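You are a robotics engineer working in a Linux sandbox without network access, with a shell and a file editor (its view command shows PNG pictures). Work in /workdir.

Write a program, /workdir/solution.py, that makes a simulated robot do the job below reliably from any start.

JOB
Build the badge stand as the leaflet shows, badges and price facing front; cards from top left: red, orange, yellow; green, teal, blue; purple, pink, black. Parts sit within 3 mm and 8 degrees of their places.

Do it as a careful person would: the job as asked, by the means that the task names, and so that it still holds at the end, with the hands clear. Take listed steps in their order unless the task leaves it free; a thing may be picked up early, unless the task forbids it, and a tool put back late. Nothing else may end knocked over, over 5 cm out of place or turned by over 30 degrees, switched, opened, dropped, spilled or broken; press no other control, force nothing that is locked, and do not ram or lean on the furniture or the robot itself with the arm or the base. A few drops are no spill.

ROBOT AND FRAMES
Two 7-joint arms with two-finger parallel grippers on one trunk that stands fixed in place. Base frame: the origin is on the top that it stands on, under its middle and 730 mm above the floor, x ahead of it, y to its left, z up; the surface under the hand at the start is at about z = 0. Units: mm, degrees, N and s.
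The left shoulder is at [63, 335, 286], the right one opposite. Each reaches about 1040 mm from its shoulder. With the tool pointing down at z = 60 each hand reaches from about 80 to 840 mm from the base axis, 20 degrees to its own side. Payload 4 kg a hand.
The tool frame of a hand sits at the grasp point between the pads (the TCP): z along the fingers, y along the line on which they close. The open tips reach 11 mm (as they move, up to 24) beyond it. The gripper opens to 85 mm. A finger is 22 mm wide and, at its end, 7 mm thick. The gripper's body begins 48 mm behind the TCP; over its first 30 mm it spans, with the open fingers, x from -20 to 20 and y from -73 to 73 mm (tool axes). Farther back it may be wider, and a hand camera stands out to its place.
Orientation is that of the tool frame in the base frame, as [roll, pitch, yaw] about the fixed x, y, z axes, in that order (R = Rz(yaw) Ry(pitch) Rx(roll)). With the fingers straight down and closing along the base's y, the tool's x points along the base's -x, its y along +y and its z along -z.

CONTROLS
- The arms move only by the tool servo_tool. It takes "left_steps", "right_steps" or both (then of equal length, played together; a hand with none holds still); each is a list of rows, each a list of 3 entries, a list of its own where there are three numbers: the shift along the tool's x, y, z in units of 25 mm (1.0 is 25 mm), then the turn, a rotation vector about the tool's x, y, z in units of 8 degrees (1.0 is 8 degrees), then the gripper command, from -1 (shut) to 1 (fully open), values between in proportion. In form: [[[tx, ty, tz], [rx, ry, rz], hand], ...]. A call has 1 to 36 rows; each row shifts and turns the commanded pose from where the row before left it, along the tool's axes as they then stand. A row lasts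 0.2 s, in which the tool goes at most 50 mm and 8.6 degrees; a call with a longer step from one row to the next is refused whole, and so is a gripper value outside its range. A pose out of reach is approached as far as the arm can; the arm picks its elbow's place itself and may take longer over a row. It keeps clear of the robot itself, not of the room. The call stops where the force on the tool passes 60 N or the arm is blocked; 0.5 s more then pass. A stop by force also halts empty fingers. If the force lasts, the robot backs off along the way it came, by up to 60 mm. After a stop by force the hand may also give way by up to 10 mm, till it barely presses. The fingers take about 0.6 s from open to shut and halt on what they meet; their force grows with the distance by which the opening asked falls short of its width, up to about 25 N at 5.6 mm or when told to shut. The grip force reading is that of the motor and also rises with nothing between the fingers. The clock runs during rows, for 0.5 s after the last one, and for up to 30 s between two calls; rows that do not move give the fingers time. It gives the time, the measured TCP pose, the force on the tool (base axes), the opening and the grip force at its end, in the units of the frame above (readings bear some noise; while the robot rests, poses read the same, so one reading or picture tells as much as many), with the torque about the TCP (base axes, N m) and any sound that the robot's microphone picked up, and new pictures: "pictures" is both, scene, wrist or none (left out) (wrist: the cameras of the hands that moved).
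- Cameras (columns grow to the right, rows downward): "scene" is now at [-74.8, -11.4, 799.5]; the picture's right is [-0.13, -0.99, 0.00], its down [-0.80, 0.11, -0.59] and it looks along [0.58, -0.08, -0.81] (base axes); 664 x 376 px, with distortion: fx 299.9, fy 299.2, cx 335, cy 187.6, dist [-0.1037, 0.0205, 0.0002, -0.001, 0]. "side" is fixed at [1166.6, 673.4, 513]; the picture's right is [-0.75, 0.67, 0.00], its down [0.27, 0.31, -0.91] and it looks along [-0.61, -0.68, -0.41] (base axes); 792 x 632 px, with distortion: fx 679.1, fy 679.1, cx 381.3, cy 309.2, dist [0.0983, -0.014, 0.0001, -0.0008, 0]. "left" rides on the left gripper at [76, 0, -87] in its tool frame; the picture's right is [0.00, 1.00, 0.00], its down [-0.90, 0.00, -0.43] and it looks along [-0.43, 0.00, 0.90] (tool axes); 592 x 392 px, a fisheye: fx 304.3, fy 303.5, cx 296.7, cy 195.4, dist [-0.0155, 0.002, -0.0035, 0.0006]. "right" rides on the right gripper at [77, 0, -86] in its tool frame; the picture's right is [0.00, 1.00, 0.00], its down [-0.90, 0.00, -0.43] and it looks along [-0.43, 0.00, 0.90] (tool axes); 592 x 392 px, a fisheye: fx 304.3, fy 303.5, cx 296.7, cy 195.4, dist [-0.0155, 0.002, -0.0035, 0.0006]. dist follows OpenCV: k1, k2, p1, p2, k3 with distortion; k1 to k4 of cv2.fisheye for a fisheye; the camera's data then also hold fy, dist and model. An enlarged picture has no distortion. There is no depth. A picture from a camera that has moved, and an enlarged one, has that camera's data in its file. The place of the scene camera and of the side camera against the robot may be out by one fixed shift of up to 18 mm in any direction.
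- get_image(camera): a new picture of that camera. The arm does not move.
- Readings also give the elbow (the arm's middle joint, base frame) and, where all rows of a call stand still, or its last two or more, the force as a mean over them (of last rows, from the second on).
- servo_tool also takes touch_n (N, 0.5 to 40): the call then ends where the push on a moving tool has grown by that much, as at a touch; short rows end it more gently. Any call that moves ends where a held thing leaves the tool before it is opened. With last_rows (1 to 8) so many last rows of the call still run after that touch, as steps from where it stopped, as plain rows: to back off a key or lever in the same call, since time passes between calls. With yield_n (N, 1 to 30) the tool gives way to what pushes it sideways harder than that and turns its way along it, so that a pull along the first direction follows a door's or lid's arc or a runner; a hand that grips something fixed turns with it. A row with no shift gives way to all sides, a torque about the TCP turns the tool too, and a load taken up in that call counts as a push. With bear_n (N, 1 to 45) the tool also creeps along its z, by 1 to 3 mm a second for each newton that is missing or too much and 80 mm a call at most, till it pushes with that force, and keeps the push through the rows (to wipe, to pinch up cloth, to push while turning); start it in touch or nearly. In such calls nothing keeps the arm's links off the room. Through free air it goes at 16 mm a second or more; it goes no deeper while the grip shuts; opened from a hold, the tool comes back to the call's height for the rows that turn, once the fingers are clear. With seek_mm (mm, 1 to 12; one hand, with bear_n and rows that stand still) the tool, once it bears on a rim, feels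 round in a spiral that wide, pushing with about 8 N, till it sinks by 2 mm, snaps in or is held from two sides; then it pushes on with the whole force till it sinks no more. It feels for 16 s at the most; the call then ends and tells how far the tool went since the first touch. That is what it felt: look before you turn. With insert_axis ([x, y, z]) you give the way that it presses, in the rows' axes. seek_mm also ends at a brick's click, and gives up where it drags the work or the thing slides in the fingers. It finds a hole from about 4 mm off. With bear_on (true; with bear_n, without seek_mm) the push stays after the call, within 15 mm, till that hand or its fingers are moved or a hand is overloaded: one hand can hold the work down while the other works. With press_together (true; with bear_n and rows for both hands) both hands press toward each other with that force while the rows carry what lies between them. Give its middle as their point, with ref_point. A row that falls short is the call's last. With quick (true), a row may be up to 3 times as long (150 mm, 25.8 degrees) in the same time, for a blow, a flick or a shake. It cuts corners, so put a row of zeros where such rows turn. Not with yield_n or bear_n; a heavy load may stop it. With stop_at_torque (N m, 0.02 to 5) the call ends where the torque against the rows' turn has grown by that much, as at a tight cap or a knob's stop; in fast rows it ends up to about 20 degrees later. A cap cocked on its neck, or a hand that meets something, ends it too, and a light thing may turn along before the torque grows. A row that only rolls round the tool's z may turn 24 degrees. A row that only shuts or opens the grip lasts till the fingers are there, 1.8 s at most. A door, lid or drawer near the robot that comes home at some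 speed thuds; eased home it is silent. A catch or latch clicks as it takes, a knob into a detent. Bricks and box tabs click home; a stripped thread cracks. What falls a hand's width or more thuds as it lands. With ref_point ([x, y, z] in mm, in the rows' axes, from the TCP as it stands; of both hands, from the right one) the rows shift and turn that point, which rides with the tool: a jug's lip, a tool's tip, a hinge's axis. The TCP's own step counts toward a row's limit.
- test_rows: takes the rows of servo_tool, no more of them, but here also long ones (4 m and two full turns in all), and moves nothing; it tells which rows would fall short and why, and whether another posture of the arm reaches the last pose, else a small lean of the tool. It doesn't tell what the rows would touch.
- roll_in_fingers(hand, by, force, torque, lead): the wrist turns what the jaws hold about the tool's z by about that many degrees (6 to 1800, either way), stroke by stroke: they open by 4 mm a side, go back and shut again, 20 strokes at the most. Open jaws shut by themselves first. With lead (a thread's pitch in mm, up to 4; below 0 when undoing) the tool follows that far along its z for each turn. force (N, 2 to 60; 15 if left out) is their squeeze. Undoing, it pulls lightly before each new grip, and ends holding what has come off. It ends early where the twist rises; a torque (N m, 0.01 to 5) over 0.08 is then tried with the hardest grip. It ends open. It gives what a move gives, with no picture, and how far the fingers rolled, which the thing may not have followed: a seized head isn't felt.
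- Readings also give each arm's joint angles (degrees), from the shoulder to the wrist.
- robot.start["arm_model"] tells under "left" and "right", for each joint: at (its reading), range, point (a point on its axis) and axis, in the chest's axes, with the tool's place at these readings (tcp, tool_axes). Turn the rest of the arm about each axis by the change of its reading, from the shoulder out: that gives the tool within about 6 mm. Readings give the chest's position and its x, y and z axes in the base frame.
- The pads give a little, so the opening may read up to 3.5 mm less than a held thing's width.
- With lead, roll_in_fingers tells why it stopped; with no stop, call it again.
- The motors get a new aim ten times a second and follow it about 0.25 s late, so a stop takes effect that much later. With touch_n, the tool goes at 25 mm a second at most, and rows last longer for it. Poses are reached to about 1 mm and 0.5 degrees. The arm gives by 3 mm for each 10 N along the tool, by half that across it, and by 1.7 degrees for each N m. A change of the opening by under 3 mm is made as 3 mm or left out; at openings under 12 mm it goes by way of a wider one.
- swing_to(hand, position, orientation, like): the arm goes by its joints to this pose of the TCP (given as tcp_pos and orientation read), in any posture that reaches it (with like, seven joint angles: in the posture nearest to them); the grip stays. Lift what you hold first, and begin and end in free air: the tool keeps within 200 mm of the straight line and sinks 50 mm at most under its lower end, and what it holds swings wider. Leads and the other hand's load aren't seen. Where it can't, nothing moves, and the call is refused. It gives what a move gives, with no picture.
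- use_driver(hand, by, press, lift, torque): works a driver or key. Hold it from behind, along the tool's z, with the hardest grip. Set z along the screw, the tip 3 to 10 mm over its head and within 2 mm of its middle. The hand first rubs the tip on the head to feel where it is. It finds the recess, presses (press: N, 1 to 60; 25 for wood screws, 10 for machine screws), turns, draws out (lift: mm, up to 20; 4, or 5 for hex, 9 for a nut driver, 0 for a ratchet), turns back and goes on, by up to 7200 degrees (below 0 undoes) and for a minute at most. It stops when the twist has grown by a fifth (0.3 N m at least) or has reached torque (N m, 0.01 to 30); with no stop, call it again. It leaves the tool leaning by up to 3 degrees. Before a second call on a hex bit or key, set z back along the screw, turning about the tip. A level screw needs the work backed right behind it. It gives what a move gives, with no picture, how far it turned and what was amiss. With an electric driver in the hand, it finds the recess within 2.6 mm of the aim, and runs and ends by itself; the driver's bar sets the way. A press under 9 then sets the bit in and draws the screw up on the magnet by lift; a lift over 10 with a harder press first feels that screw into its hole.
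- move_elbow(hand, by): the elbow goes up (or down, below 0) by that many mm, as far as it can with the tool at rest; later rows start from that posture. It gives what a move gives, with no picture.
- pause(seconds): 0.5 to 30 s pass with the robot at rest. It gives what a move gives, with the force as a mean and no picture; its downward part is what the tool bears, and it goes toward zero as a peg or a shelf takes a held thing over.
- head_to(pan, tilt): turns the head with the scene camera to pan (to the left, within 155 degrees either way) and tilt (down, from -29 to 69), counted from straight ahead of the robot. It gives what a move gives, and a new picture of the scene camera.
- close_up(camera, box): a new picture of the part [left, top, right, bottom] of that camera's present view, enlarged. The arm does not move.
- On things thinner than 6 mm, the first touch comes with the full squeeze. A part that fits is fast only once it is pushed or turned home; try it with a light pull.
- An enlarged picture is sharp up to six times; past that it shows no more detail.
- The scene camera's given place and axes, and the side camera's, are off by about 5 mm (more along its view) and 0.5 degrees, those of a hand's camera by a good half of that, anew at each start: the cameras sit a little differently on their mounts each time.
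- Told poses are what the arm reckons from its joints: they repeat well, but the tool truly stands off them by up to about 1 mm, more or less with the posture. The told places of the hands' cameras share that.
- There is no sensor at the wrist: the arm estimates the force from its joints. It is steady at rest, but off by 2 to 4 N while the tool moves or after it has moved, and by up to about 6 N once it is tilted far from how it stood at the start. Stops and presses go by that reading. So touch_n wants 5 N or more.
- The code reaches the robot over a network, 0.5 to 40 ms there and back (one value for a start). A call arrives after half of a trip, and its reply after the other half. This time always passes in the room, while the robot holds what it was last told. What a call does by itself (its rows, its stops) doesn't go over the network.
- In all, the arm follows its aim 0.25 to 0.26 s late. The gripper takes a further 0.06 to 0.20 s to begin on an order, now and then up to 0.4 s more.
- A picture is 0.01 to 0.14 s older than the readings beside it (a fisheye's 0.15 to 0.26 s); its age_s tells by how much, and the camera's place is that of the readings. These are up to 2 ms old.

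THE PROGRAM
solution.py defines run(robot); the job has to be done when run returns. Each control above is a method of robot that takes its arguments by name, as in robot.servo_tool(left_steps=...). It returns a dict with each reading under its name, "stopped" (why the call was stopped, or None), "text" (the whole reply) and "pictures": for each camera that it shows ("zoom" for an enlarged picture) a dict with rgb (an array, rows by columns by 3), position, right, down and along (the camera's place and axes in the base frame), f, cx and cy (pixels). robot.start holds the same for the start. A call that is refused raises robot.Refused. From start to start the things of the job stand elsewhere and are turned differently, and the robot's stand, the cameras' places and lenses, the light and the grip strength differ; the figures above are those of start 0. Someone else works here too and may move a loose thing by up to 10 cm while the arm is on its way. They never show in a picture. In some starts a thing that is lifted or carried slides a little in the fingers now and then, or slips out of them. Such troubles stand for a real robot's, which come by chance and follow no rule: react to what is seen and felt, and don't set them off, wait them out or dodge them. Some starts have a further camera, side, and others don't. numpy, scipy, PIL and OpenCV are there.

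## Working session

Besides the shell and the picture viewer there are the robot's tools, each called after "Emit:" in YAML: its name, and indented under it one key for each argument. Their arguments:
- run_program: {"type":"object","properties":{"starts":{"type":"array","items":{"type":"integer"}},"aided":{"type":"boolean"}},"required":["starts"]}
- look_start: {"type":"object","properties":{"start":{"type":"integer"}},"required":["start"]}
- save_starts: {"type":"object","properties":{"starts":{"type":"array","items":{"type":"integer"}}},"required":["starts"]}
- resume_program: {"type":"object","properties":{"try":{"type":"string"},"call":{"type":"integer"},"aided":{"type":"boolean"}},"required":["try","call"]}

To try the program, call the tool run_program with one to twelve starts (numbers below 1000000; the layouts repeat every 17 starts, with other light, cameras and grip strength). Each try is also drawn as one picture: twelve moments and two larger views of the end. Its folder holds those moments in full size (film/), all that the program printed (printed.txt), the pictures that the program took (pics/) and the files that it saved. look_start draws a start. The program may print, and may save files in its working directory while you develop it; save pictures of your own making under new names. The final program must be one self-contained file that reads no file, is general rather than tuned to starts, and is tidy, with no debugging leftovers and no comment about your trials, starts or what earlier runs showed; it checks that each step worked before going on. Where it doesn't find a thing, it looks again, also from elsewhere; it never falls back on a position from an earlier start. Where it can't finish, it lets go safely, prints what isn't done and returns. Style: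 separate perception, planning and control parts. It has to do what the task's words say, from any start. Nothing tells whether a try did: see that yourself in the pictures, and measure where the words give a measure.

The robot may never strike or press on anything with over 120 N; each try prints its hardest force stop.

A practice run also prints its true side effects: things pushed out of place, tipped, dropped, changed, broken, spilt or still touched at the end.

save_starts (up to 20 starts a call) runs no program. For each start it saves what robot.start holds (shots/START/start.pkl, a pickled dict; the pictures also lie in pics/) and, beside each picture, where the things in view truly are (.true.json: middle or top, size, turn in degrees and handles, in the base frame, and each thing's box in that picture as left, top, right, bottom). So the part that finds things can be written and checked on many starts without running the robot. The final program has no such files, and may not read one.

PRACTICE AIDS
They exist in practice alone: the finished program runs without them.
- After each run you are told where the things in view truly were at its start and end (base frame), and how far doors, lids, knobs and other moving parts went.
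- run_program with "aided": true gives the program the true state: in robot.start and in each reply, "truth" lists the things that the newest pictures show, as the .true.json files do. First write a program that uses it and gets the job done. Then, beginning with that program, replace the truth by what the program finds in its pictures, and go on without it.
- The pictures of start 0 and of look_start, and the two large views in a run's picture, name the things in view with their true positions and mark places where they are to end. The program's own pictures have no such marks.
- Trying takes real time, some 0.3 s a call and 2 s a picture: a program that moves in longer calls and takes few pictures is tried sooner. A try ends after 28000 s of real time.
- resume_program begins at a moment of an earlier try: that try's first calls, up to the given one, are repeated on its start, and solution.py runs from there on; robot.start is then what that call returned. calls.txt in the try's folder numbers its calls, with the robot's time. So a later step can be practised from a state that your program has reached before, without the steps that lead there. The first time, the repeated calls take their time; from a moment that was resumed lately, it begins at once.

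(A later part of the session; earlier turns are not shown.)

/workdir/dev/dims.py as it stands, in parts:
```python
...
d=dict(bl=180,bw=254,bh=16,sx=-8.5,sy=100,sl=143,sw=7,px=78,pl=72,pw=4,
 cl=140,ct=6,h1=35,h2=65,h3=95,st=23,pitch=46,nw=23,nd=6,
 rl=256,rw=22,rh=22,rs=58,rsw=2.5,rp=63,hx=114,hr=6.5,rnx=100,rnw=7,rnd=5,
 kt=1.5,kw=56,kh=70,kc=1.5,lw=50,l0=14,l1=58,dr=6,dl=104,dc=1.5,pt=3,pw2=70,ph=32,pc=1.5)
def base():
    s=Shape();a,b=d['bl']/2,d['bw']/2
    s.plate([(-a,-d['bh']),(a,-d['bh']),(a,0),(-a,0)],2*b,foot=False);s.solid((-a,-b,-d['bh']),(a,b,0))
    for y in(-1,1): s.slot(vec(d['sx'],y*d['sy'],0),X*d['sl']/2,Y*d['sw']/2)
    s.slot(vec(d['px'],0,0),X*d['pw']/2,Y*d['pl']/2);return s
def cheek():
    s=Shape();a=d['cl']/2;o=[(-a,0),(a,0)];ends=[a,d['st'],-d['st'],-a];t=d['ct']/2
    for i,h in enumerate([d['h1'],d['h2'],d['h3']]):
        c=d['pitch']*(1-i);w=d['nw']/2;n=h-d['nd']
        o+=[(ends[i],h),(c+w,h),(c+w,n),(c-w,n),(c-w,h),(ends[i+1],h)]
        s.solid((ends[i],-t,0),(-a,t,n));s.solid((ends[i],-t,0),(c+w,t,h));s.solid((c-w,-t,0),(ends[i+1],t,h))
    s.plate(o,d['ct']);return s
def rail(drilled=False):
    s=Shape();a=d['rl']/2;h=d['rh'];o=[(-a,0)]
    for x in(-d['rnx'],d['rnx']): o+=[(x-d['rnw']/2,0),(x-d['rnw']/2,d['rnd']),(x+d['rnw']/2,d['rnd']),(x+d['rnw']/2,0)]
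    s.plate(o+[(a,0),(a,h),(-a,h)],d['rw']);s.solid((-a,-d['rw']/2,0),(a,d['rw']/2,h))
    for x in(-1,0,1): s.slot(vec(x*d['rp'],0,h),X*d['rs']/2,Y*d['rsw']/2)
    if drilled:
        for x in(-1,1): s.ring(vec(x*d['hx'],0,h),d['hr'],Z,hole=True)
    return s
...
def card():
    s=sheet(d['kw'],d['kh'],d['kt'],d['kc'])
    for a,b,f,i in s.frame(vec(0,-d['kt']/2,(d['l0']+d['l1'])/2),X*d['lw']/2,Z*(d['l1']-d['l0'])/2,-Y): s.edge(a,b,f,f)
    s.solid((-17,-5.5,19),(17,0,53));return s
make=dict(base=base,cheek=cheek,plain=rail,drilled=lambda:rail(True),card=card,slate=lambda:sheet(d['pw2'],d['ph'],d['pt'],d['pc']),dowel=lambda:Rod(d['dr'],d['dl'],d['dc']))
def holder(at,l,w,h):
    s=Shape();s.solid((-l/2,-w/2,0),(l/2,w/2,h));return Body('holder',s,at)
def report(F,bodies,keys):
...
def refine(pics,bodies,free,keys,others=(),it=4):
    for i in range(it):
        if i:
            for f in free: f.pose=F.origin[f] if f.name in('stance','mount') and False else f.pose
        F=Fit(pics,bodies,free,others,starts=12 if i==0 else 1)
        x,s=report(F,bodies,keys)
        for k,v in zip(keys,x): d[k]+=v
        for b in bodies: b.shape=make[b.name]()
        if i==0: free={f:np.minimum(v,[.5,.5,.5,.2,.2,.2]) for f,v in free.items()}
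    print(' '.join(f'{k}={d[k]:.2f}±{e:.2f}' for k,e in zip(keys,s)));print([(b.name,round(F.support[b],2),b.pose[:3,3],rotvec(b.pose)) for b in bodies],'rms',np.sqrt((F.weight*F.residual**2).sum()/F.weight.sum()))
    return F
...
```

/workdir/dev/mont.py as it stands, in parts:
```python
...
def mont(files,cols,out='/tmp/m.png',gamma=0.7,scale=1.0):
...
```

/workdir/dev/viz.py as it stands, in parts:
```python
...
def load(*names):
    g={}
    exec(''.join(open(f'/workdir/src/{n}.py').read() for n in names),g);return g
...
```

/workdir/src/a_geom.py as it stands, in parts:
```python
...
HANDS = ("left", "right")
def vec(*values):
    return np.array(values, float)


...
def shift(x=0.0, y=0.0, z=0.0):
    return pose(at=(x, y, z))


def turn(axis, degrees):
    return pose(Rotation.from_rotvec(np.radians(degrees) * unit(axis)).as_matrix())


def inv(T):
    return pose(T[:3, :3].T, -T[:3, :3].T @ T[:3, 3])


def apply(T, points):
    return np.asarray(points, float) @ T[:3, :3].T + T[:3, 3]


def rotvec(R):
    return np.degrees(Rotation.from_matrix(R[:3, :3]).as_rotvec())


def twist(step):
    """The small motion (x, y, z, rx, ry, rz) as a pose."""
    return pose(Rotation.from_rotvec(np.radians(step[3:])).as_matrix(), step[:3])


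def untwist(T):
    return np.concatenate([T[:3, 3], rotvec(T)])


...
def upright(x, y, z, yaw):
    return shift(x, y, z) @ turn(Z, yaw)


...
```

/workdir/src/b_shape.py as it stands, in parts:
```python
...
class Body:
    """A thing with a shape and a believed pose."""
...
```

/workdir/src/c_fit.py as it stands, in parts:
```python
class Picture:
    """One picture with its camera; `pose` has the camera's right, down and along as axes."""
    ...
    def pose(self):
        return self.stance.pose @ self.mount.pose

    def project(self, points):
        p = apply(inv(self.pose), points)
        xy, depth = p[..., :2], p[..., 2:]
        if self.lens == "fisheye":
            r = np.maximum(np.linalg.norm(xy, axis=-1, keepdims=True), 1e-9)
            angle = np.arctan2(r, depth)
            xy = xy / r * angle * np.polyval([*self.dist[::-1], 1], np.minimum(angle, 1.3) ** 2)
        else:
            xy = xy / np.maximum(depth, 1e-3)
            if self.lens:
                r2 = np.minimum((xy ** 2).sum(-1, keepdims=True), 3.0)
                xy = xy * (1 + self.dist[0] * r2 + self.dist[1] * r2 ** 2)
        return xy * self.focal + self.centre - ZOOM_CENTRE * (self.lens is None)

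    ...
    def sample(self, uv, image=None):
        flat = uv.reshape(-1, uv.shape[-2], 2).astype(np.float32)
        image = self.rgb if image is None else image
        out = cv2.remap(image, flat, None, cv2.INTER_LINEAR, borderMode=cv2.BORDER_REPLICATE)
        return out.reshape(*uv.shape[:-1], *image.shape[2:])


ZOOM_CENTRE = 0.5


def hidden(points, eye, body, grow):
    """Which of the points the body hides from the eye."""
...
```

Emit:
run_program:
  starts: [0]

```text
start 0: the program ran to its end; ended at 325 s after 138 calls; force stops 0; side effects: wb yellow is still touched; picture: runs/006_start0/film.png
truly, at the start (base frame, mm): stepped cheek middle [725.0, -45.0, 57.0], turned 90.0 degrees; stepped cheek middle [725.0, 125.0, 57.0], turned 90.0 degrees; plain rail middle [575.0, -157.0, 20.0], turned 180.0 degrees; plain rail middle [575.0, -267.0, 20.0], turned 180.0 degrees; drilled rail middle [575.0, -212.0, 20.0], turned 180.0 degrees; dowel post middle [725.0, 255.0, 61.0], turned 90.0 degrees; dowel post middle [725.0, 325.0, 61.0], turned 90.0 degrees; header sign middle [575.0, -322.0, 30.0], turned 180.0 degrees; price slate middle [660.0, 320.0, 25.0], turned 90.0 degrees; red badge card middle [563.0, 220.0, 44.0], turned 90.0 degrees; orange badge card middle [663.0, 220.0, 44.0], turned 90.0 degrees; yellow badge card middle [463.0, 320.0, 44.0], turned 90.0 degrees; green badge card middle [613.0, 220.0, 44.0], turned 90.0 degrees; teal badge card middle [513.0, 220.0, 44.0], turned 90.0 degrees; blue badge card middle [513.0, 320.0, 44.0], turned 90.0 degrees; purple badge card middle [463.0, 220.0, 44.0], turned 90.0 degrees
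truly, at the end (base frame, mm): stepped cheek middle [725.0, -45.0, 57.0], turned 90.0 degrees; stepped cheek middle [725.0, 125.0, 57.0], turned 90.0 degrees; plain rail middle [576.0, -157.0, 20.0], turned -180.0 degrees; plain rail middle [575.0, -267.0, 20.0], turned 180.0 degrees; drilled rail middle [575.0, -212.0, 20.0], turned 180.0 degrees; dowel post middle [725.0, 255.0, 61.0], turned 90.0 degrees; dowel post middle [725.0, 325.0, 61.0], turned 90.0 degrees; header sign middle [575.0, -322.0, 30.0], turned -180.0 degrees; price slate middle [660.0, 320.0, 25.0], turned 90.0 degrees; red badge card middle [564.0, 220.0, 44.0], turned 90.0 degrees; orange badge card middle [664.0, 220.0, 44.0], turned 90.0 degrees; yellow badge card middle [482.0, 117.0, 212.0], turned 0.0 degrees; green badge card middle [614.0, 220.0, 44.0], turned 90.0 degrees; teal badge card middle [514.0, 220.0, 44.0], turned 90.0 degrees; blue badge card middle [514.0, 320.0, 44.0], turned 90.0 degrees; purple badge card middle [464.0, 220.0, 44.0], turned 90.0 degrees
-0.1] [ 574.4 -156.5   37.9] None [26.9, 49.0, 14.7, 85.3, -15.1, 47.8, -6.7] [-1.2, -1.3, -0.9] 35.6
grip 0 22.0 24.8 [-0.5, -1.6, -1.6] 222.8
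right err [-0.3  0.2 -0.2  0.   0.1 -0.1] [ 574.7 -157.2  238.2] None [27.8, 35.0, 17.1, 71.3, -10.0, 75.1, -10.9] [-1.1, 0.0, -2.3] 22.0
UNREACHABLE right [520. -80. 300.] 34.48656150206932
left err [ 0.25  0.3  -0.93 -0.08 -0.1  -0.13] [620.3 -33.7 345. ] None [-7.5, 47.4, -26.9, 75.7, -63.8, 63.4, -66.1] [-2.1, 1.3, 0.5] 85.2
right err [-0.2 -0.2 -4.6  0.   0.1 -0.1] [ 574.8 -156.8   37.6] stopped in row 12 (right hand): the force on the tool changed by as much as was asked; the commanded pose now lies on the row's line, as far along as the tool got [26.8, 48.9, 14.5, 85.6, -14.8, 47.3, -6.9] [-1.4, -0.5, 0.6] 22.0
grip 36 36.4 0.1 [-0.6, 0.3, -2.2] 246.4
right err [-0.2  0.3  0.1  0.   0.1 -0.1] [ 574.8 -157.3  237.9] None [27.6, 35.0, 16.8, 71.4, -9.9, 74.9, -11.0] [-1.5, -0.6, -1.4] 36.0
right err [ 0.4  0.   0.   0.1 -0.1  0. ] [ 575.4 -322.    55. ] None [9.6, 44.6, 14.7, 91.2, -14.5, 46.1, 11.1] [-1.1, -1.1, -1.1] 36.0
grip 0 22.0 24.8 [-1.1, -0.5, -1.4] 257.8
right err [-1.   0.2  0.3  0.1 -0.1  0. ] [ 574.  -322.2  254.7] None [12.0, 30.6, 19.2, 76.0, -10.1, 75.1, 7.3] [-0.5, -0.5, -1.0] 22.0
UNREACHABLE right [520. -80. 300.] 34.48656150206932
right err [ 0.3  1.1  0.6 -0.   0.2 -0. ] [ 575.3 -323.1   69.4] None [9.8, 43.2, 15.1, 91.0, -14.0, 47.5, 10.8] [0.3, -2.8, -1.4] 22.0
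right err [ 0.1  0.1 -4.9 -0.   0.1  0.1] [ 575.1 -322.1   54.9] stopped in row 11 (right hand): the force on the tool changed by as much as was asked; the commanded pose now lies on the row's line, as far along as the tool got [9.6, 44.5, 14.6, 91.5, -14.3, 45.7, 10.9] [-0.3, -1.1, 0.7] 22.0
grip 36 36.4 0.1 [-0.2, -0.9, -0.5] 281.6
right err [-0.2 -0.1 -0.2 -0.   0.1 -0. ] [ 574.8 -321.9  255.2] None [10.8, 30.5, 17.1, 75.9, -8.9, 74.8, 6.3] [-2.4, 0.4, -1.3] 36.4
left err [-0.2 -0.5 -0.4  0.1 -0.2  0.2] [463.  319.8  91.4] None [-4.3, 30.6, -7.5, 111.9, 5.9, 38.0, -96.7] [-2.3, 1.9, 1.7] 16.0
grip 0 2.0 18.6 [-4.4, 1.5, 2.2] 292.7
left err [-0.5  0.1  0.1  0.1 -0.2  0.2] [463.6 319.5 170.9] None [-4.8, 22.5, -8.0, 106.1, 3.7, 51.8, -94.7] [0.4, -0.1, 0.8] 1.6
right err [ 1.15  0.2  -0.16 -0.19 -0.3  -0.05] [479.8 -57.4 391.9] None [10.0, 19.1, 12.8, 96.9, -65.3, 81.0, -65.9] [0.9, -1.5, -3.8] 36.4
left err [-0.5  0.5  0.8 -0.   0.1  0. ] [480.5 119.5 259.2] None [19.5, 24.8, -10.5, 84.2, 4.7, 71.5, -120.7] [-1.4, 1.3, 2.0] 1.6
```

```bash
cd /workdir; python3 -c "
import pickle,sys,cv2
sys.path.insert(0,'dev');from mont import mont
L=pickle.load(open('runs/006_start0/log.pkl','rb'))
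print([(i,p['tag'],int(p['f'])) for i,p in enumerate(L)][24:])
def g(i):
    im=L[i]['rgb'][...,::-1].copy();cv2.putText(im,str(i),(5,25),0,.8,(0,255,255),2);return im
mont([g(i) for i in range(len(L)) if L[i]['tag'].split('_')[-1] in ('under','obs','own','all')][1:13],4,scale=0.75)
mont([g(len(L)-i) for i in (3,2,1)],3,out='/tmp/m2.png',scale=0.8)
"
```

```text
[(24, 'slate', 1598), (25, 'card', 1210), (26, 'card', 1337), (27, 'card', 1617), (28, 'card', 1590), (29, 'rails', 488), (30, 'rails', 596), (31, 'rails', 473), (32, 'railend', 780), (33, 'railend', 850), (34, 'railend', 773), (35, 'plain_own', 387), (36, 'plain_under', 1263), (37, 'plain_under', 1270), (38, 'plain_all', 519), (39, 'header_own', 387), (40, 'header_under', 1266), (41, 'header_under', 1263), (42, 'header_all', 519), (43, 'card_own', 965), (44, 'card_obs', 1239), (45, 'card_obs', 1094), (46, 'hand_obs', 610), (47, 'hand_obs', 610), (48, 'card_obs', 1968)]
```

View /tmp/m.png

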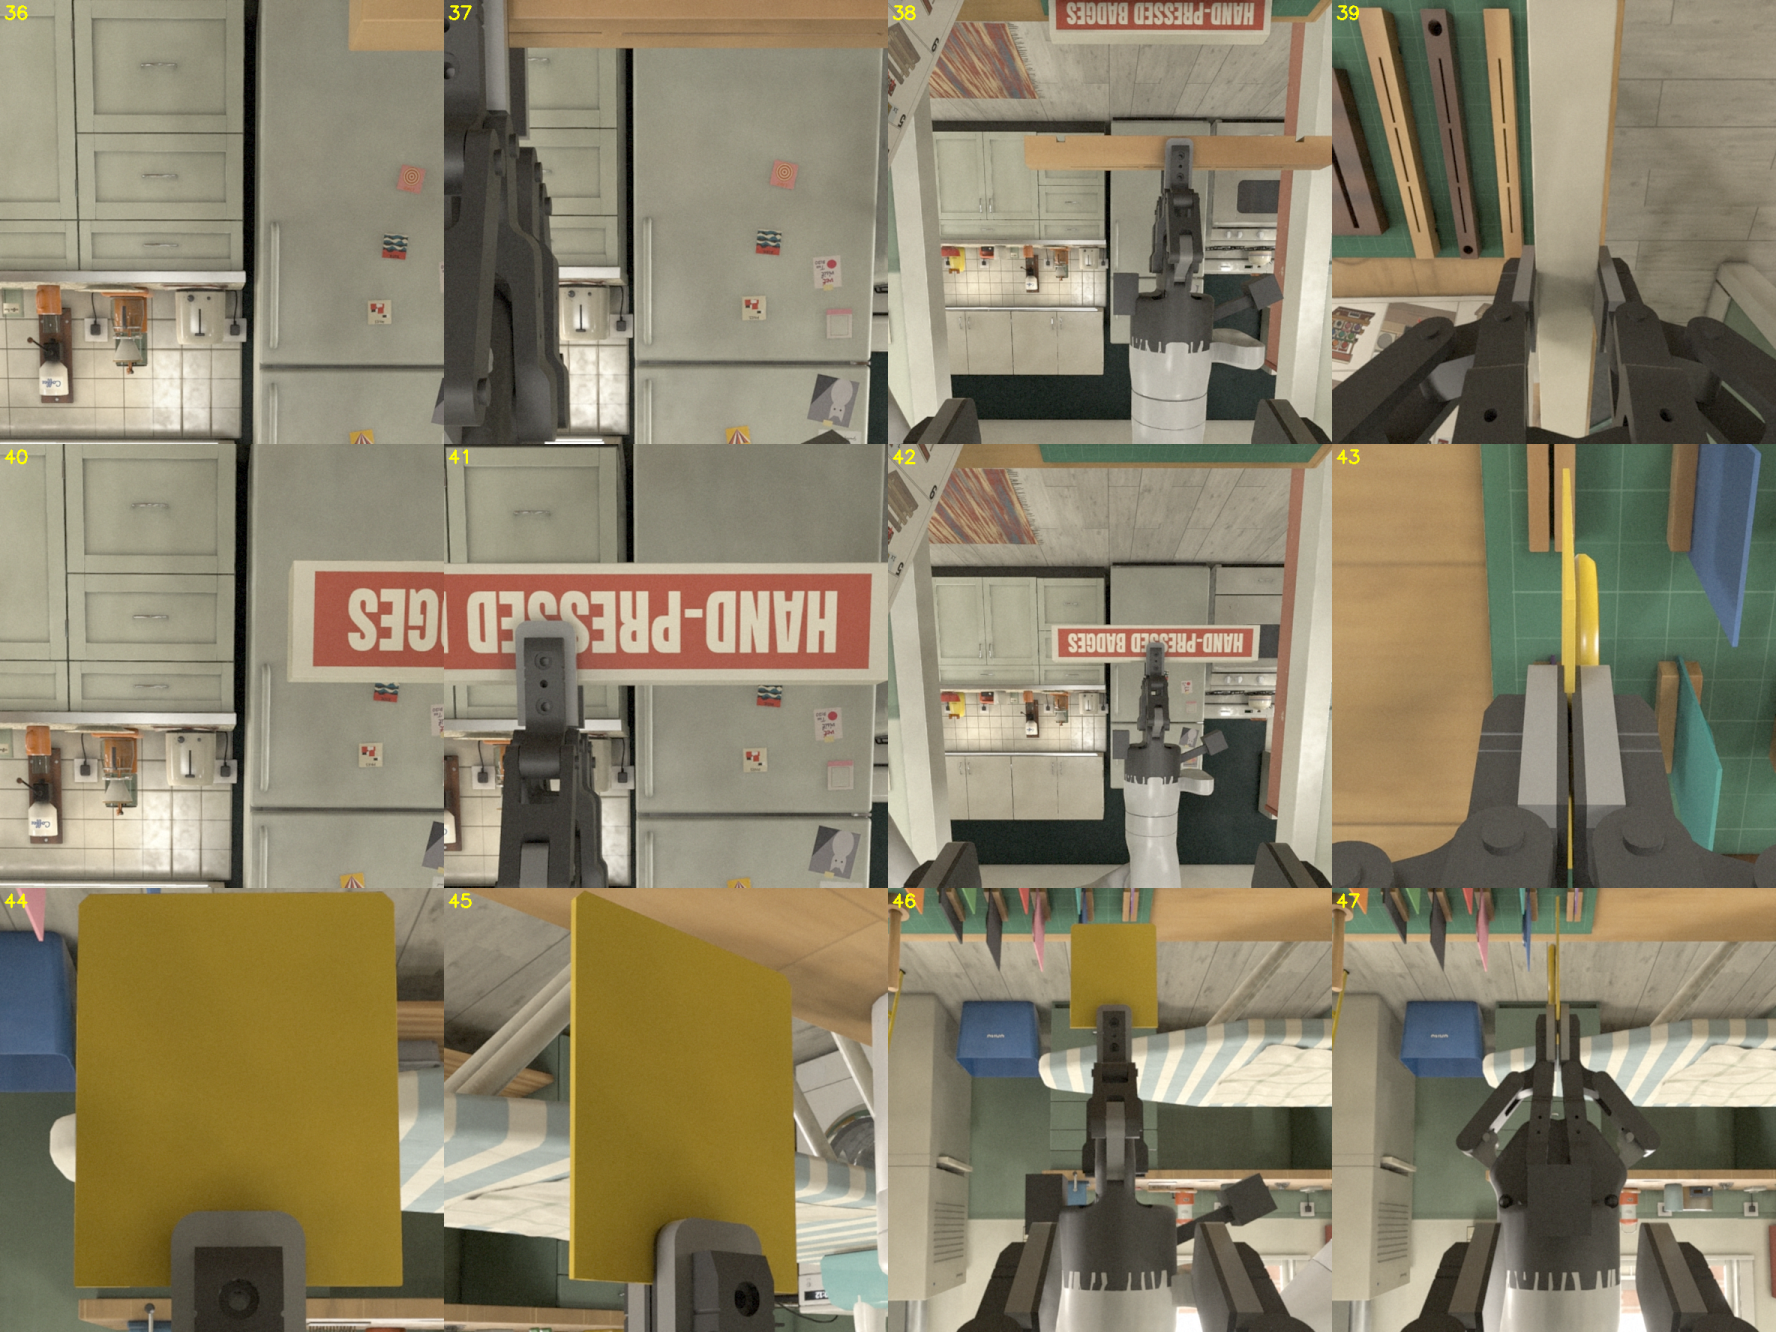

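```bash
cd /workdir; ls src dev runs; sed -i "s/005_start0/006_start0/; s/\[32,28,29,30,31,33\]/[33,29,30,31,32,34]/; s/job(\[25,26,27\]/job([25,26,27,28]/; s/upright(569,19,25,-1.2)/upright(569,19,27,0)/" dev/dims.py; python3 dev/dims.py
```

```text
dev:
dims.py
e1.py
e2.py
e3.py
lib0.py
lib1.py
mont.py
viz.py

runs:
002_start0
003_start0
004_start0
005_start0
006_start0

src:
a_geom.py
b_shape.py
c_fit.py
d_kin.py
[-1.28 -2.89  5.2  -0.06 -0.09  0.29 -1.76 -0.12 -4.25 -0.22  0.09 -0.38 -4.27  5.61 -0.35  0.11  0.01 -0.29]
bl=180.73±0.29 bw=253.61±0.41 sx=-9.14±0.09 sy=99.44±0.16 sl=143.18±0.28 sw=6.41±0.04 px=77.09±0.13 pl=71.96±0.23 pw=3.41±0.05
[('base', 0.87, array([568.1 ,  15.7 ,  31.94]), array([-0.05, -0.07,  0.26]))] rms 0.3002772841691519
left [-1.92  0.32 -4.64 -0.27  0.06 -0.36]
right [-4.59  5.79  1.17  0.16  0.06 -0.28]
[-0.13  0.22  0.31] [-0.09 -0.07  0.01]
[-0.02 -0.07  0.27] [-0.03 -0.01  0.04]
[0.04 0.38 0.19] [ 0.03 -0.05  0.01]
[0.44 0.02 1.  ] [ 0.02 -0.14 -0.02]
[-0.17  0.58 -0.29] [ 0.04 -0.04 -0.01]
[-0.61 -0.96 -0.21] [-0.09 -0.03 -0.02]
[-0.77 -0.68  0.16] [-0.06  0.04  0.02]
[-0.9  -0.08 -0.14] [-0.06  0.02 -0.04]
[-0.58 -0.92  0.08] [-0.03 -0.05 -0.  ]
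[-0.68  0.16 -0.63] [-0.04 -0.02  0.05]
[ 1.13 -0.62 -0.04] [-0.01 -0.03  0.  ]
[ 1.12  0.9  -1.47] [ 0.02 -0.03  0.04]
[ 0.99 -0.27  0.24] [-0.02 -0.01  0.02]
[-0.32  0.54 -0.02] [ 0.02 -0.03 -0.05]
[-0.01  0.96  0.11] [-0.02 -0.03 -0.02]
ct=5.96±0.07 h1=34.74±0.15 h2=64.92±0.11 st=23.13±0.07 pitch=46.07±0.09 nw=23.36±0.14 nd=6.00±0.09
[('cheek', 0.8, array([721.99, 125.71,  12.54]), array([ -0.31,  -0.01, -89.79]))] rms 0.44753874585556724
rw=22.19±0.04 rs=57.01±0.13 rsw=2.18±0.04 rp=62.07±0.09 hx=114.20±0.08 hr=6.03±0.04 rnx=100.24±0.23 rnw=8.21±0.44 rnd=5.38±0.48
[('plain', 0.83, array([ 574.46, -155.53,   14.27]), array([ 0.37, -0.05,  0.21])), ('drilled', 0.81, array([ 574.74, -210.91,   13.99]), array([-0.77,  0.01,  0.23]))] rms 0.4553763013538968
kt=1.52±0.07 lw=50.19±0.22 l0=14.01±2.00 l1=58.94±0.18
[('card', 0.63, array([460.53, 321.08,  11.85]), array([ 1.42,  1.59, 90.24]))] rms 0.5517676017533174
pt=2.96±0.05 pw2=70.51±0.29 ph=31.99±0.41
[('slate', 0.74, array([657.52, 320.47,   8.81]), array([ 0.41,  0.58, 90.28]))] rms 0.4364056870173668
dr=6.06±0.03 dc=1.16±0.06
[('dowel', 0.75, array([723.52, 255.06,  11.18]), array([-0.08,  0.14,  0.  ])), ('dowel', 0.77, array([723.13, 326.15,  11.18]), array([-0.09,  0.11, -0.  ]))] rms 0.5276128344822214
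```

View /tmp/m.png

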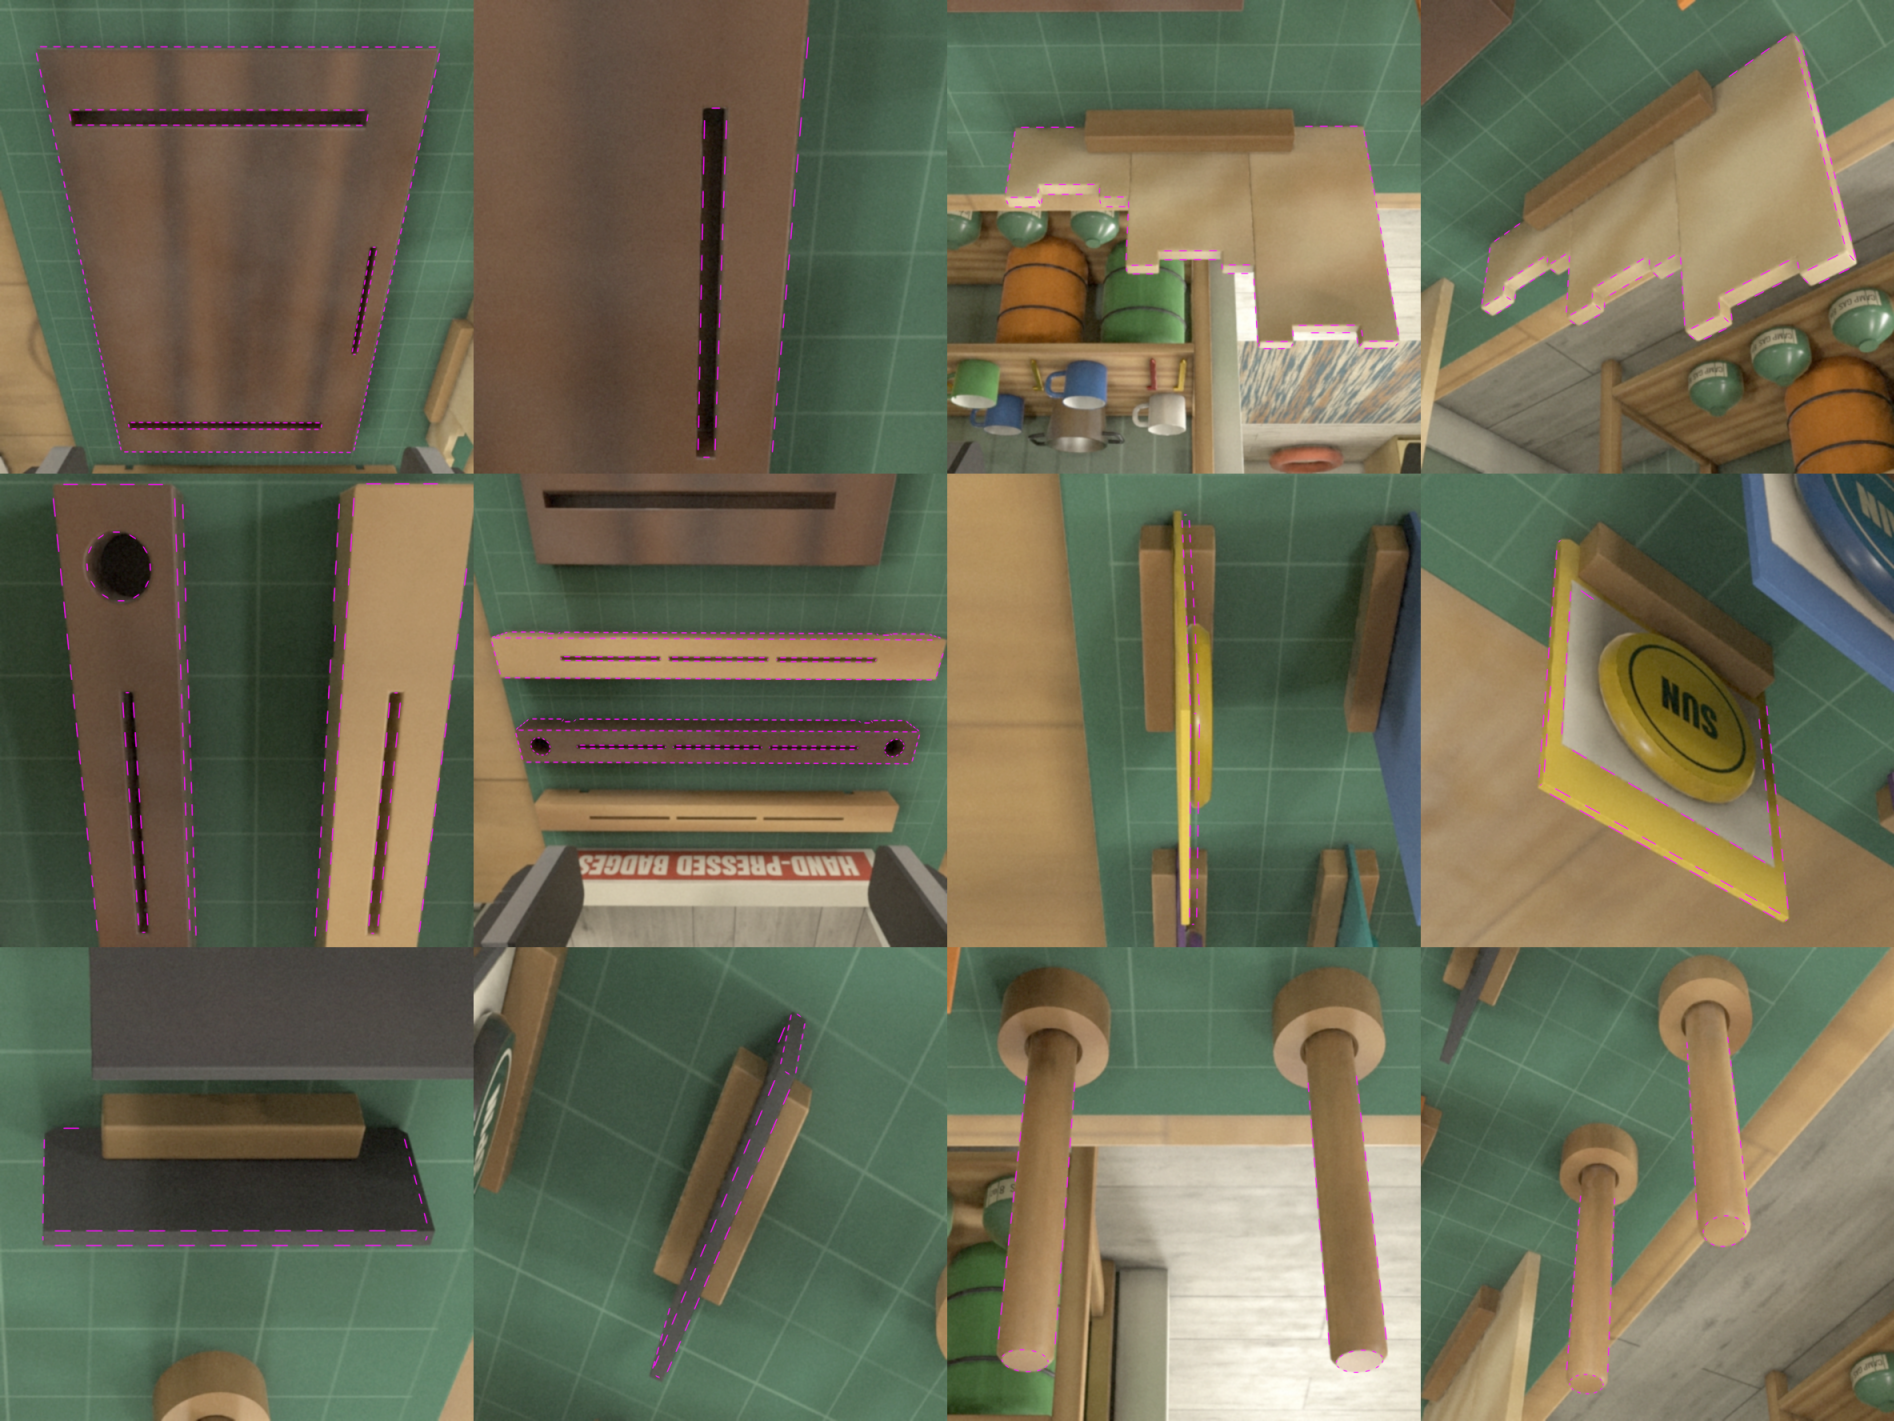

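```bash
cd /workdir; cat > dev/dims2.py <<'E'
from dims import *
d.update(bl=182,bw=255.5,bh=18,sx=-9.2,sl=144,sw=6.5,px=77.5,pl=72.4,pw=3.5,nw=23.4,rs=57,rsw=2.2,rp=62,hr=6.1,rnw=8,rnd=5.5,l1=59,dc=1.2)
L=pickle.load(open('runs/006_start0/log.pkl','rb'))
M={'left':Body('mount',None,twist(vec(-1.9,.3,-4.6,-.27,.06,-.36))),'right':Body('mount',None,twist(vec(-4.6,5.8,1.2,.16,.06,-.28)))}
for h,dz in(('left',-2.5),('right',-4)): M[h].pose=inv(shift(76.5,0,-86.2)@turn(Z,90)@turn(X,-25.5))@shift(z=-dz)@shift(76.5,0,-86.2)@turn(Z,90)@turn(X,-25.5)@M[h].pose
P=[Picture(p,M[p['cam']]) for p in L[:35]]
TR=[.1,.1,.1,.02,.02,.05]
B=Body('base',base(),upright(568,15.7,27,0))
bodies={B:[1,1,1,.01,.01,.3],Body('cheek',cheek(),upright(725,125,9,-90)):TR,Body('plain',rail(),upright(575,-157,9,0)):TR,Body('drilled',rail(True),upright(575,-212,9,0)):TR,
 Body('card',card(),upright(463,320,9,90)@turn(X,2)):[.1,.5,.1,1,.02,.05],Body('slate',make['slate'](),upright(660,320,9,90)):TR,Body('dowel',make['dowel'](),upright(725,255,9,0)):TR,Body('dowel',make['dowel'](),upright(725,325,9,0)):TR}
others=[holder(upright(725,125,9,90),82,25,15),holder(upright(463,320,9,90),48,19,13),holder(upright(660,320,9,90),50,20,12)]+[holder(upright(725,y,9,0),28,28,18) for y in(255,325)]
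s0=[p.stance.pose.copy() for p in P];ST=[.6,.6,.6,.05,.05,.05]
keys='bl bw bh sx sy sl sw px pl pw ct h1 h2 h3 cl st pitch nw nd rl rw rh rs rsw rp hx hr rnx rnw rnd kt kw kh lw l1 pt pw2 ph dr dl dc'.split()
for p in P: Fit([p],bodies,{p.stance:[1.5,1.5,1.5,.1,.1,.1]},others,starts=8)
org={p.stance:s for p,s in zip(P,s0)};org.update({b:b.pose.copy() for b in bodies})
class F2(Fit):
    def improve(s,share,starts):
        s.origin.update(org);Fit.improve(s,0.0,1)
for it in range(4):
    F=F2(P,bodies,{**bodies,**{m:[4,4,4,.3,.3,.3] for m in M.values()},**{p.stance:ST for p in P}},others)
    x,s=report(F,list(bodies),keys)
    for k,v in zip(keys,x): d[k]+=v
    for b in bodies: b.shape=make[b.name]()
print(' '.join(f'{k}={d[k]:.2f}±{e:.2f}' for k,e in zip(keys,s)));print(B.pose[:3,3],rotvec(B.pose),[round(v,2) for v in F.support.values()])
for h in HANDS: print(h,untwist(M[h].pose))
for l,p,a in zip(L,P,s0): u=untwist(inv(a)@p.stance.pose);print(l['cam'],l['tag'],a[:3,:3]@u[:3],a[:3,:3]@u[3:],'cam-tcp',a[:3,3]-apply(l['tcp'],[76.5,0,-86.2]))
pickle.dump({h:M[h].pose for h in HANDS},open('/tmp/mount0.pkl','wb'))
E
cd dev; sed -i "s|open('runs/|open('/workdir/runs/|" dims.py dims2.py; time python3 dims2.py
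```

```text
bl=178.80±0.11 bw=250.87±0.15 bh=18.00±2.00 sx=-9.04±0.08 sy=98.35±0.06 sl=141.61±0.18 sw=6.33±0.03 px=76.25±0.05 pl=71.00±0.21 pw=3.36±0.05 ct=5.97±0.06 h1=34.69±0.15 h2=64.78±0.16 h3=94.72±0.18 cl=139.45±0.16 st=23.01±0.07 pitch=45.87±0.09 nw=23.32±0.14 nd=5.99±0.09 rl=256.24±0.23 rw=22.28±0.04 rh=21.13±0.12 rs=57.09±0.14 rsw=2.18±0.04 rp=62.09±0.10 hx=114.26±0.12 hr=6.04±0.04 rnx=98.97±0.22 rnw=8.82±0.41 rnd=4.75±0.33 kt=1.42±0.08 kw=55.23±0.20 kh=69.96±0.33 lw=49.49±0.24 l1=58.87±0.41 pt=2.88±0.05 pw2=69.92±0.20 ph=31.66±0.31 dr=5.97±0.03 dl=103.81±0.30 dc=1.14±0.06
[568.7   15.81  28.12] [0.   0.   0.01] [0.85, 0.75, 0.84, 0.81, 0.54, 0.79, 0.72, 0.76]
left [-1.65 -1.06  0.66 -0.29 -0.04 -0.11]
right [-4.63  3.97  6.53  0.19  0.01 -0.05]
left base [0.53 1.18 0.43] [ 0.01 -0.04  0.  ] cam-tcp [-0.15  0.25 -0.15]
left base [ 0.11 -0.08  0.32] [-0.01 -0.02  0.01] cam-tcp [0.37 0.43 0.02]
left base [ 0.66 -0.65  0.23] [-0.01 -0.04 -0.01] cam-tcp [ 0.01  0.62 -0.1 ]
left base [1.41 0.14 0.99] [ 0.02 -0.06 -0.  ] cam-tcp [-0.55  0.59 -0.39]
left base [0.4  0.37 0.18] [ 0.03 -0.02 -0.  ] cam-tcp [-0.    0.38 -0.08]
right base [ 0.12 -0.27  0.22] [-0.03 -0.01 -0.03] cam-tcp [-0.31  1.52  0.31]
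right base [-0.23 -0.57  0.46] [-0.04 -0.01  0.  ] cam-tcp [-0.85  1.28  0.18]
right base [-0.47 -0.91  0.15] [-0.04  0.01 -0.05] cam-tcp [-0.46  0.23  0.1 ]
right base [-0.33 -0.91  0.33] [-0.02  0.01 -0.01] cam-tcp [0.16 1.19 0.3 ]
right base [-0.   -0.68  0.02] [-0.03 -0.    0.02] cam-tcp [-0.38  1.54  0.18]
left slateslot [ 1.21 -0.2   0.1 ] [-0.01 -0.02  0.01] cam-tcp [-0.15  0.27 -0.07]
left slateslot [ 1.38 -0.04 -0.45] [-0.   -0.03  0.01] cam-tcp [-0.32  0.84 -0.16]
left slateslot [ 0.11 -0.55  0.4 ] [-0.01 -0.01  0.  ] cam-tcp [0.07 0.75 0.11]
left cheekslot [ 0.5  -0.93  0.21] [-0.02 -0.01  0.02] cam-tcp [-0.11  0.62 -0.15]
left cheekslot [0.03 0.37 0.49] [ 0.   -0.01 -0.01] cam-tcp [ 0.27  0.53 -0.41]
left cheek [ 0.39 -0.89  0.15] [-0.   -0.02 -0.03] cam-tcp [-0.25  0.61 -0.16]
left cheek [ 0.63 -0.28 -0.26] [ 0.02 -0.03  0.01] cam-tcp [-0.23  0.96 -0.24]
left cheek [ 1.01 -0.42 -0.08] [-0.01 -0.04 -0.04] cam-tcp [-0.18  0.36 -0.37]
left cheek [ 0.58 -0.35 -0.91] [ 0.02 -0.04  0.03] cam-tcp [-0.18  0.2   0.17]
left dowel [ 0.56 -0.83  0.12] [-0.02 -0.01 -0.02] cam-tcp [-0.28  1.1   0.19]
left slate [ 0.7  -0.81  0.09] [-0.02 -0.02 -0.01] cam-tcp [-0.28  1.1   0.19]
left dowel [ 0.43  0.37 -0.02] [ 0.01 -0.02  0.02] cam-tcp [-0.18  0.56 -0.21]
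left slate [ 0.51  0.33 -0.11] [ 0.01 -0.02 -0.02] cam-tcp [-0.18  0.56 -0.21]
left dowel [ 0.75 -0.57 -0.04] [-0.03 -0.03 -0.01] cam-tcp [-0.19  0.28 -0.05]
left slate [ 0.79 -0.64 -0.14] [-0.02 -0.02 -0.01] cam-tcp [-0.19  0.28 -0.05]
left card [ 0.27  0.62 -0.57] [ 0.03 -0.02  0.  ] cam-tcp [-0.05  0.6  -0.26]
left card [ 0.83 -0.95 -0.14] [-0.02 -0.02  0.03] cam-tcp [-0.01  0.85 -0.25]
left card [0.62 1.01 0.37] [ 0.03 -0.02  0.01] cam-tcp [-0.1  0.8 -0.4]
left card [ 0.66 -0.37  0.11] [-0.01 -0.01  0.  ] cam-tcp [-0.24  0.56 -0.2 ]
right rails [ 0.27 -1.18 -0.35] [-0.02 -0.02  0.02] cam-tcp [-0.21  1.61  0.12]
right rails [-0.05 -0.98  0.06] [-0.03 -0.    0.  ] cam-tcp [-0.52  0.95 -0.09]
right rails [-0.17 -1.37 -0.18] [-0.04  0.02 -0.  ] cam-tcp [-0.52  0.64 -0.1 ]
right railend [ 0.11 -1.26 -0.33] [-0.01  0.    0.  ] cam-tcp [-0.4   1.56  0.07]
right railend [ 0.09 -1.07 -0.47] [-0.01  0.01  0.02] cam-tcp [-0.75  1.22  0.2 ]
right railend [-0.57 -1.18 -0.51] [-0.03  0.01  0.02] cam-tcp [-0.37  0.4   0.13]
real	0m12.595s
user	0m17.134s
sys	0m0.303s
```

```bash
cd /workdir/dev; cat > /tmp/t.py <<'E'
import sys;sys.path.insert(0,'/workdir/dev')
from dims import *
d.update(bl=180,bw=252.5,bh=18,sx=-9.1,sy=99,sl=142.5,sw=6.4,px=76.75,pl=71.5,pw=3.4)
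L=pickle.load(open('/workdir/runs/003_start0/log.pkl','rb'));M=pickle.load(open('/tmp/mount0.pkl','rb'))
B=Body('base',base(),upright(568.7,15.8,26.5,0))
for zc in(0,.5,1):
  g['ZOOM_CENTRE']=zc;print('zc',zc)
  for ids in([1,0,2],[4,3,5],[9,8]):
    if L[ids[0]]['box'] is None: ids=ids[::-1]
    if L[ids[0]]['cam']!='left': continue
    p=Picture(L[ids[0]],Body('m',None,M['left']));Fit([p],[B],{p.stance:[2,2,2,.3,.3,.3]});Fit([p],[B],{p.stance:[2,2,2,.3,.3,.3]})
    for i in ids[1:]:
        q=Picture(L[i],Body('m',None,M['left']));q.stance.pose=p.stance.pose.copy();F=Fit([q],[B],{q.stance:[.001,.001,1,.3,.3,.01]})
        u=untwist(inv(p.stance.pose)@q.stance.pose);print(ids[0],L[ids[0]]['f'],i,L[i]['f'],'dz %.2f'%u[2],'px',np.radians(u[3:5])*L[i]['f'],round(F.support[B],2))
E
python3 /tmp/t.py
```

```text
zc 0
1 504.4 0 304.3 dz -0.00 px [-0.33  0.4 ] 0.89
1 504.4 2 173.8 dz -0.13 px [-0.14  0.15] 0.88
4 504.4 3 304.3 dz 0.11 px [-0.42  0.29] 0.8
4 504.4 5 304.3 dz 0.14 px [0.51 0.81] 0.55
9 504.4 8 304.3 dz 0.07 px [-0.5   0.39] 0.85
zc 0.5
1 504.4 0 304.3 dz -0.05 px [-0.6   0.66] 0.89
1 504.4 2 173.8 dz -0.03 px [ 0.15 -0.12] 0.88
4 504.4 3 304.3 dz 0.08 px [-0.68  0.55] 0.8
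4 504.4 5 304.3 dz 0.09 px [0.24 1.08] 0.55
9 504.4 8 304.3 dz 0.00 px [-0.77  0.64] 0.85
zc 1
1 504.4 0 304.3 dz -0.11 px [-0.88  0.92] 0.89
1 504.4 2 173.8 dz 0.05 px [ 0.45 -0.4 ] 0.88
4 504.4 3 304.3 dz 0.06 px [-0.94  0.81] 0.8
4 504.4 5 304.3 dz 0.06 px [-0.04  1.34] 0.55
9 504.4 8 304.3 dz -0.06 px [-1.04  0.9 ] 0.85
```

```bash
cd /workdir; python3 - <<'E'
s=open('src/c_fit.py').read()
s=s.replace(" - ZOOM_CENTRE * (self.lens is None)"," - 0.5").replace("ZOOM_CENTRE = 0.5\n\n\n","")
open('src/c_fit.py','w').write(s)
s=open('dev/dims2.py').read()
s=s.replace("bl=182,bw=255.5,bh=18,sx=-9.2,sl=144,sw=6.5,px=77.5,pl=72.4","bl=178,bw=250,bh=20,sx=-9,sy=98,rnx=98,sl=141,sw=6.4,px=76,pl=70.7").replace("15.7,27,0","15.7,29,0")
s=s.replace("for l,p,a in zip(L,P,s0): u","for l,p,a in list(zip(L,P,s0))[:10]: u").replace(",'cam-tcp',a[:3,3]-apply(l['tcp'],[76.5,0,-86.2])","")
s+='''
def rect(i,o,u,v,w,h,s=3):
    p=Picture(L[i],M[L[i]['cam']]);a,b=np.meshgrid(np.arange(w*s)/s,np.arange(h*s)/s)
    im=p.sample(p.project(vec(*o)+a[...,None]*u+b[...,None]*v))[...,::-1].astype(np.uint8).copy()
    for k in range(0,w,10): cv2.line(im,(k*s,0),(k*s,6 if k%50 else 16),(0,255,255))
    for k in range(0,h,10): cv2.line(im,(0,k*s),(6 if k%50 else 16,k*s),(0,255,255))
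    return im
def tool(i,h,u,off,*a):
    T=L[i]['both'][h];return rect(i,apply(T,off),T[:3,:3]@u,-T[:3,2],*a)
mont([tool(46,'left',X,(-110,0,90),220,280,3),tool(47,'left',Y,(0,-110,90),220,280,3)],2,out='/tmp/m2.png')
mont([tool(38,'right',X,(-140,-11,40),280,50,5),tool(41,'right',X,(-140,-11,55),280,60,5),tool(42,'right',X,(-140,-11,55),280,60,5)],1,out='/tmp/m3.png')
print(L[46]['width'])
'''
open('dev/dims2.py','w').write(s)
E
cd dev; python3 dims2.py
```

```text
bl=178.37±0.10 bw=250.26±0.14 bh=20.00±2.00 sx=-9.03±0.08 sy=98.11±0.06 sl=141.26±0.17 sw=6.34±0.03 px=76.07±0.05 pl=70.98±0.19 pw=3.35±0.05 ct=5.97±0.06 h1=34.57±0.15 h2=64.69±0.16 h3=94.63±0.18 cl=139.42±0.16 st=23.01±0.07 pitch=45.91±0.09 nw=23.36±0.14 nd=5.98±0.09 rl=255.88±0.23 rw=22.24±0.04 rh=21.15±0.12 rs=57.01±0.14 rsw=2.17±0.04 rp=62.02±0.10 hx=114.11±0.11 hr=6.03±0.04 rnx=97.89±0.14 rnw=6.98±0.25 rnd=4.76±0.32 kt=1.42±0.08 kw=55.19±0.21 kh=69.95±0.35 lw=49.44±0.24 l1=58.86±0.42 pt=2.87±0.05 pw2=69.86±0.20 ph=31.60±0.31 dr=5.97±0.03 dl=103.68±0.30 dc=1.13±0.06
[568.81  15.34  28.34] [ 0.  0. -0.] [0.87, 0.75, 0.85, 0.81, 0.54, 0.79, 0.72, 0.76]
left [-1.58 -1.19  0.98 -0.29 -0.06 -0.1 ]
right [-4.59  4.    6.98  0.19 -0.   -0.03]
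left base [0.65 0.4  0.17] [ 0.01 -0.04  0.01]
left base [ 0.36 -0.47  0.02] [-0.01 -0.03  0.01]
left base [ 0.69 -0.8   0.04] [-0.02 -0.06  0.01]
left base [ 1.4  -0.28  0.69] [ 0.01 -0.06 -0.01]
left base [ 0.5  -0.13  0.09] [ 0.01 -0.03 -0.01]
right base [ 0.2  -0.83  0.  ] [-0.04 -0.01 -0.02]
right base [-0.15 -1.03  0.24] [-0.05 -0.01 -0.01]
right base [-0.41 -1.25 -0.01] [-0.05 -0.01 -0.05]
right base [-0.19 -1.3   0.12] [-0.03  0.   -0.01]
right base [ 0.08 -1.02  0.04] [-0.03 -0.    0.02]
{'left': 1.6, 'right': 36.4}
```

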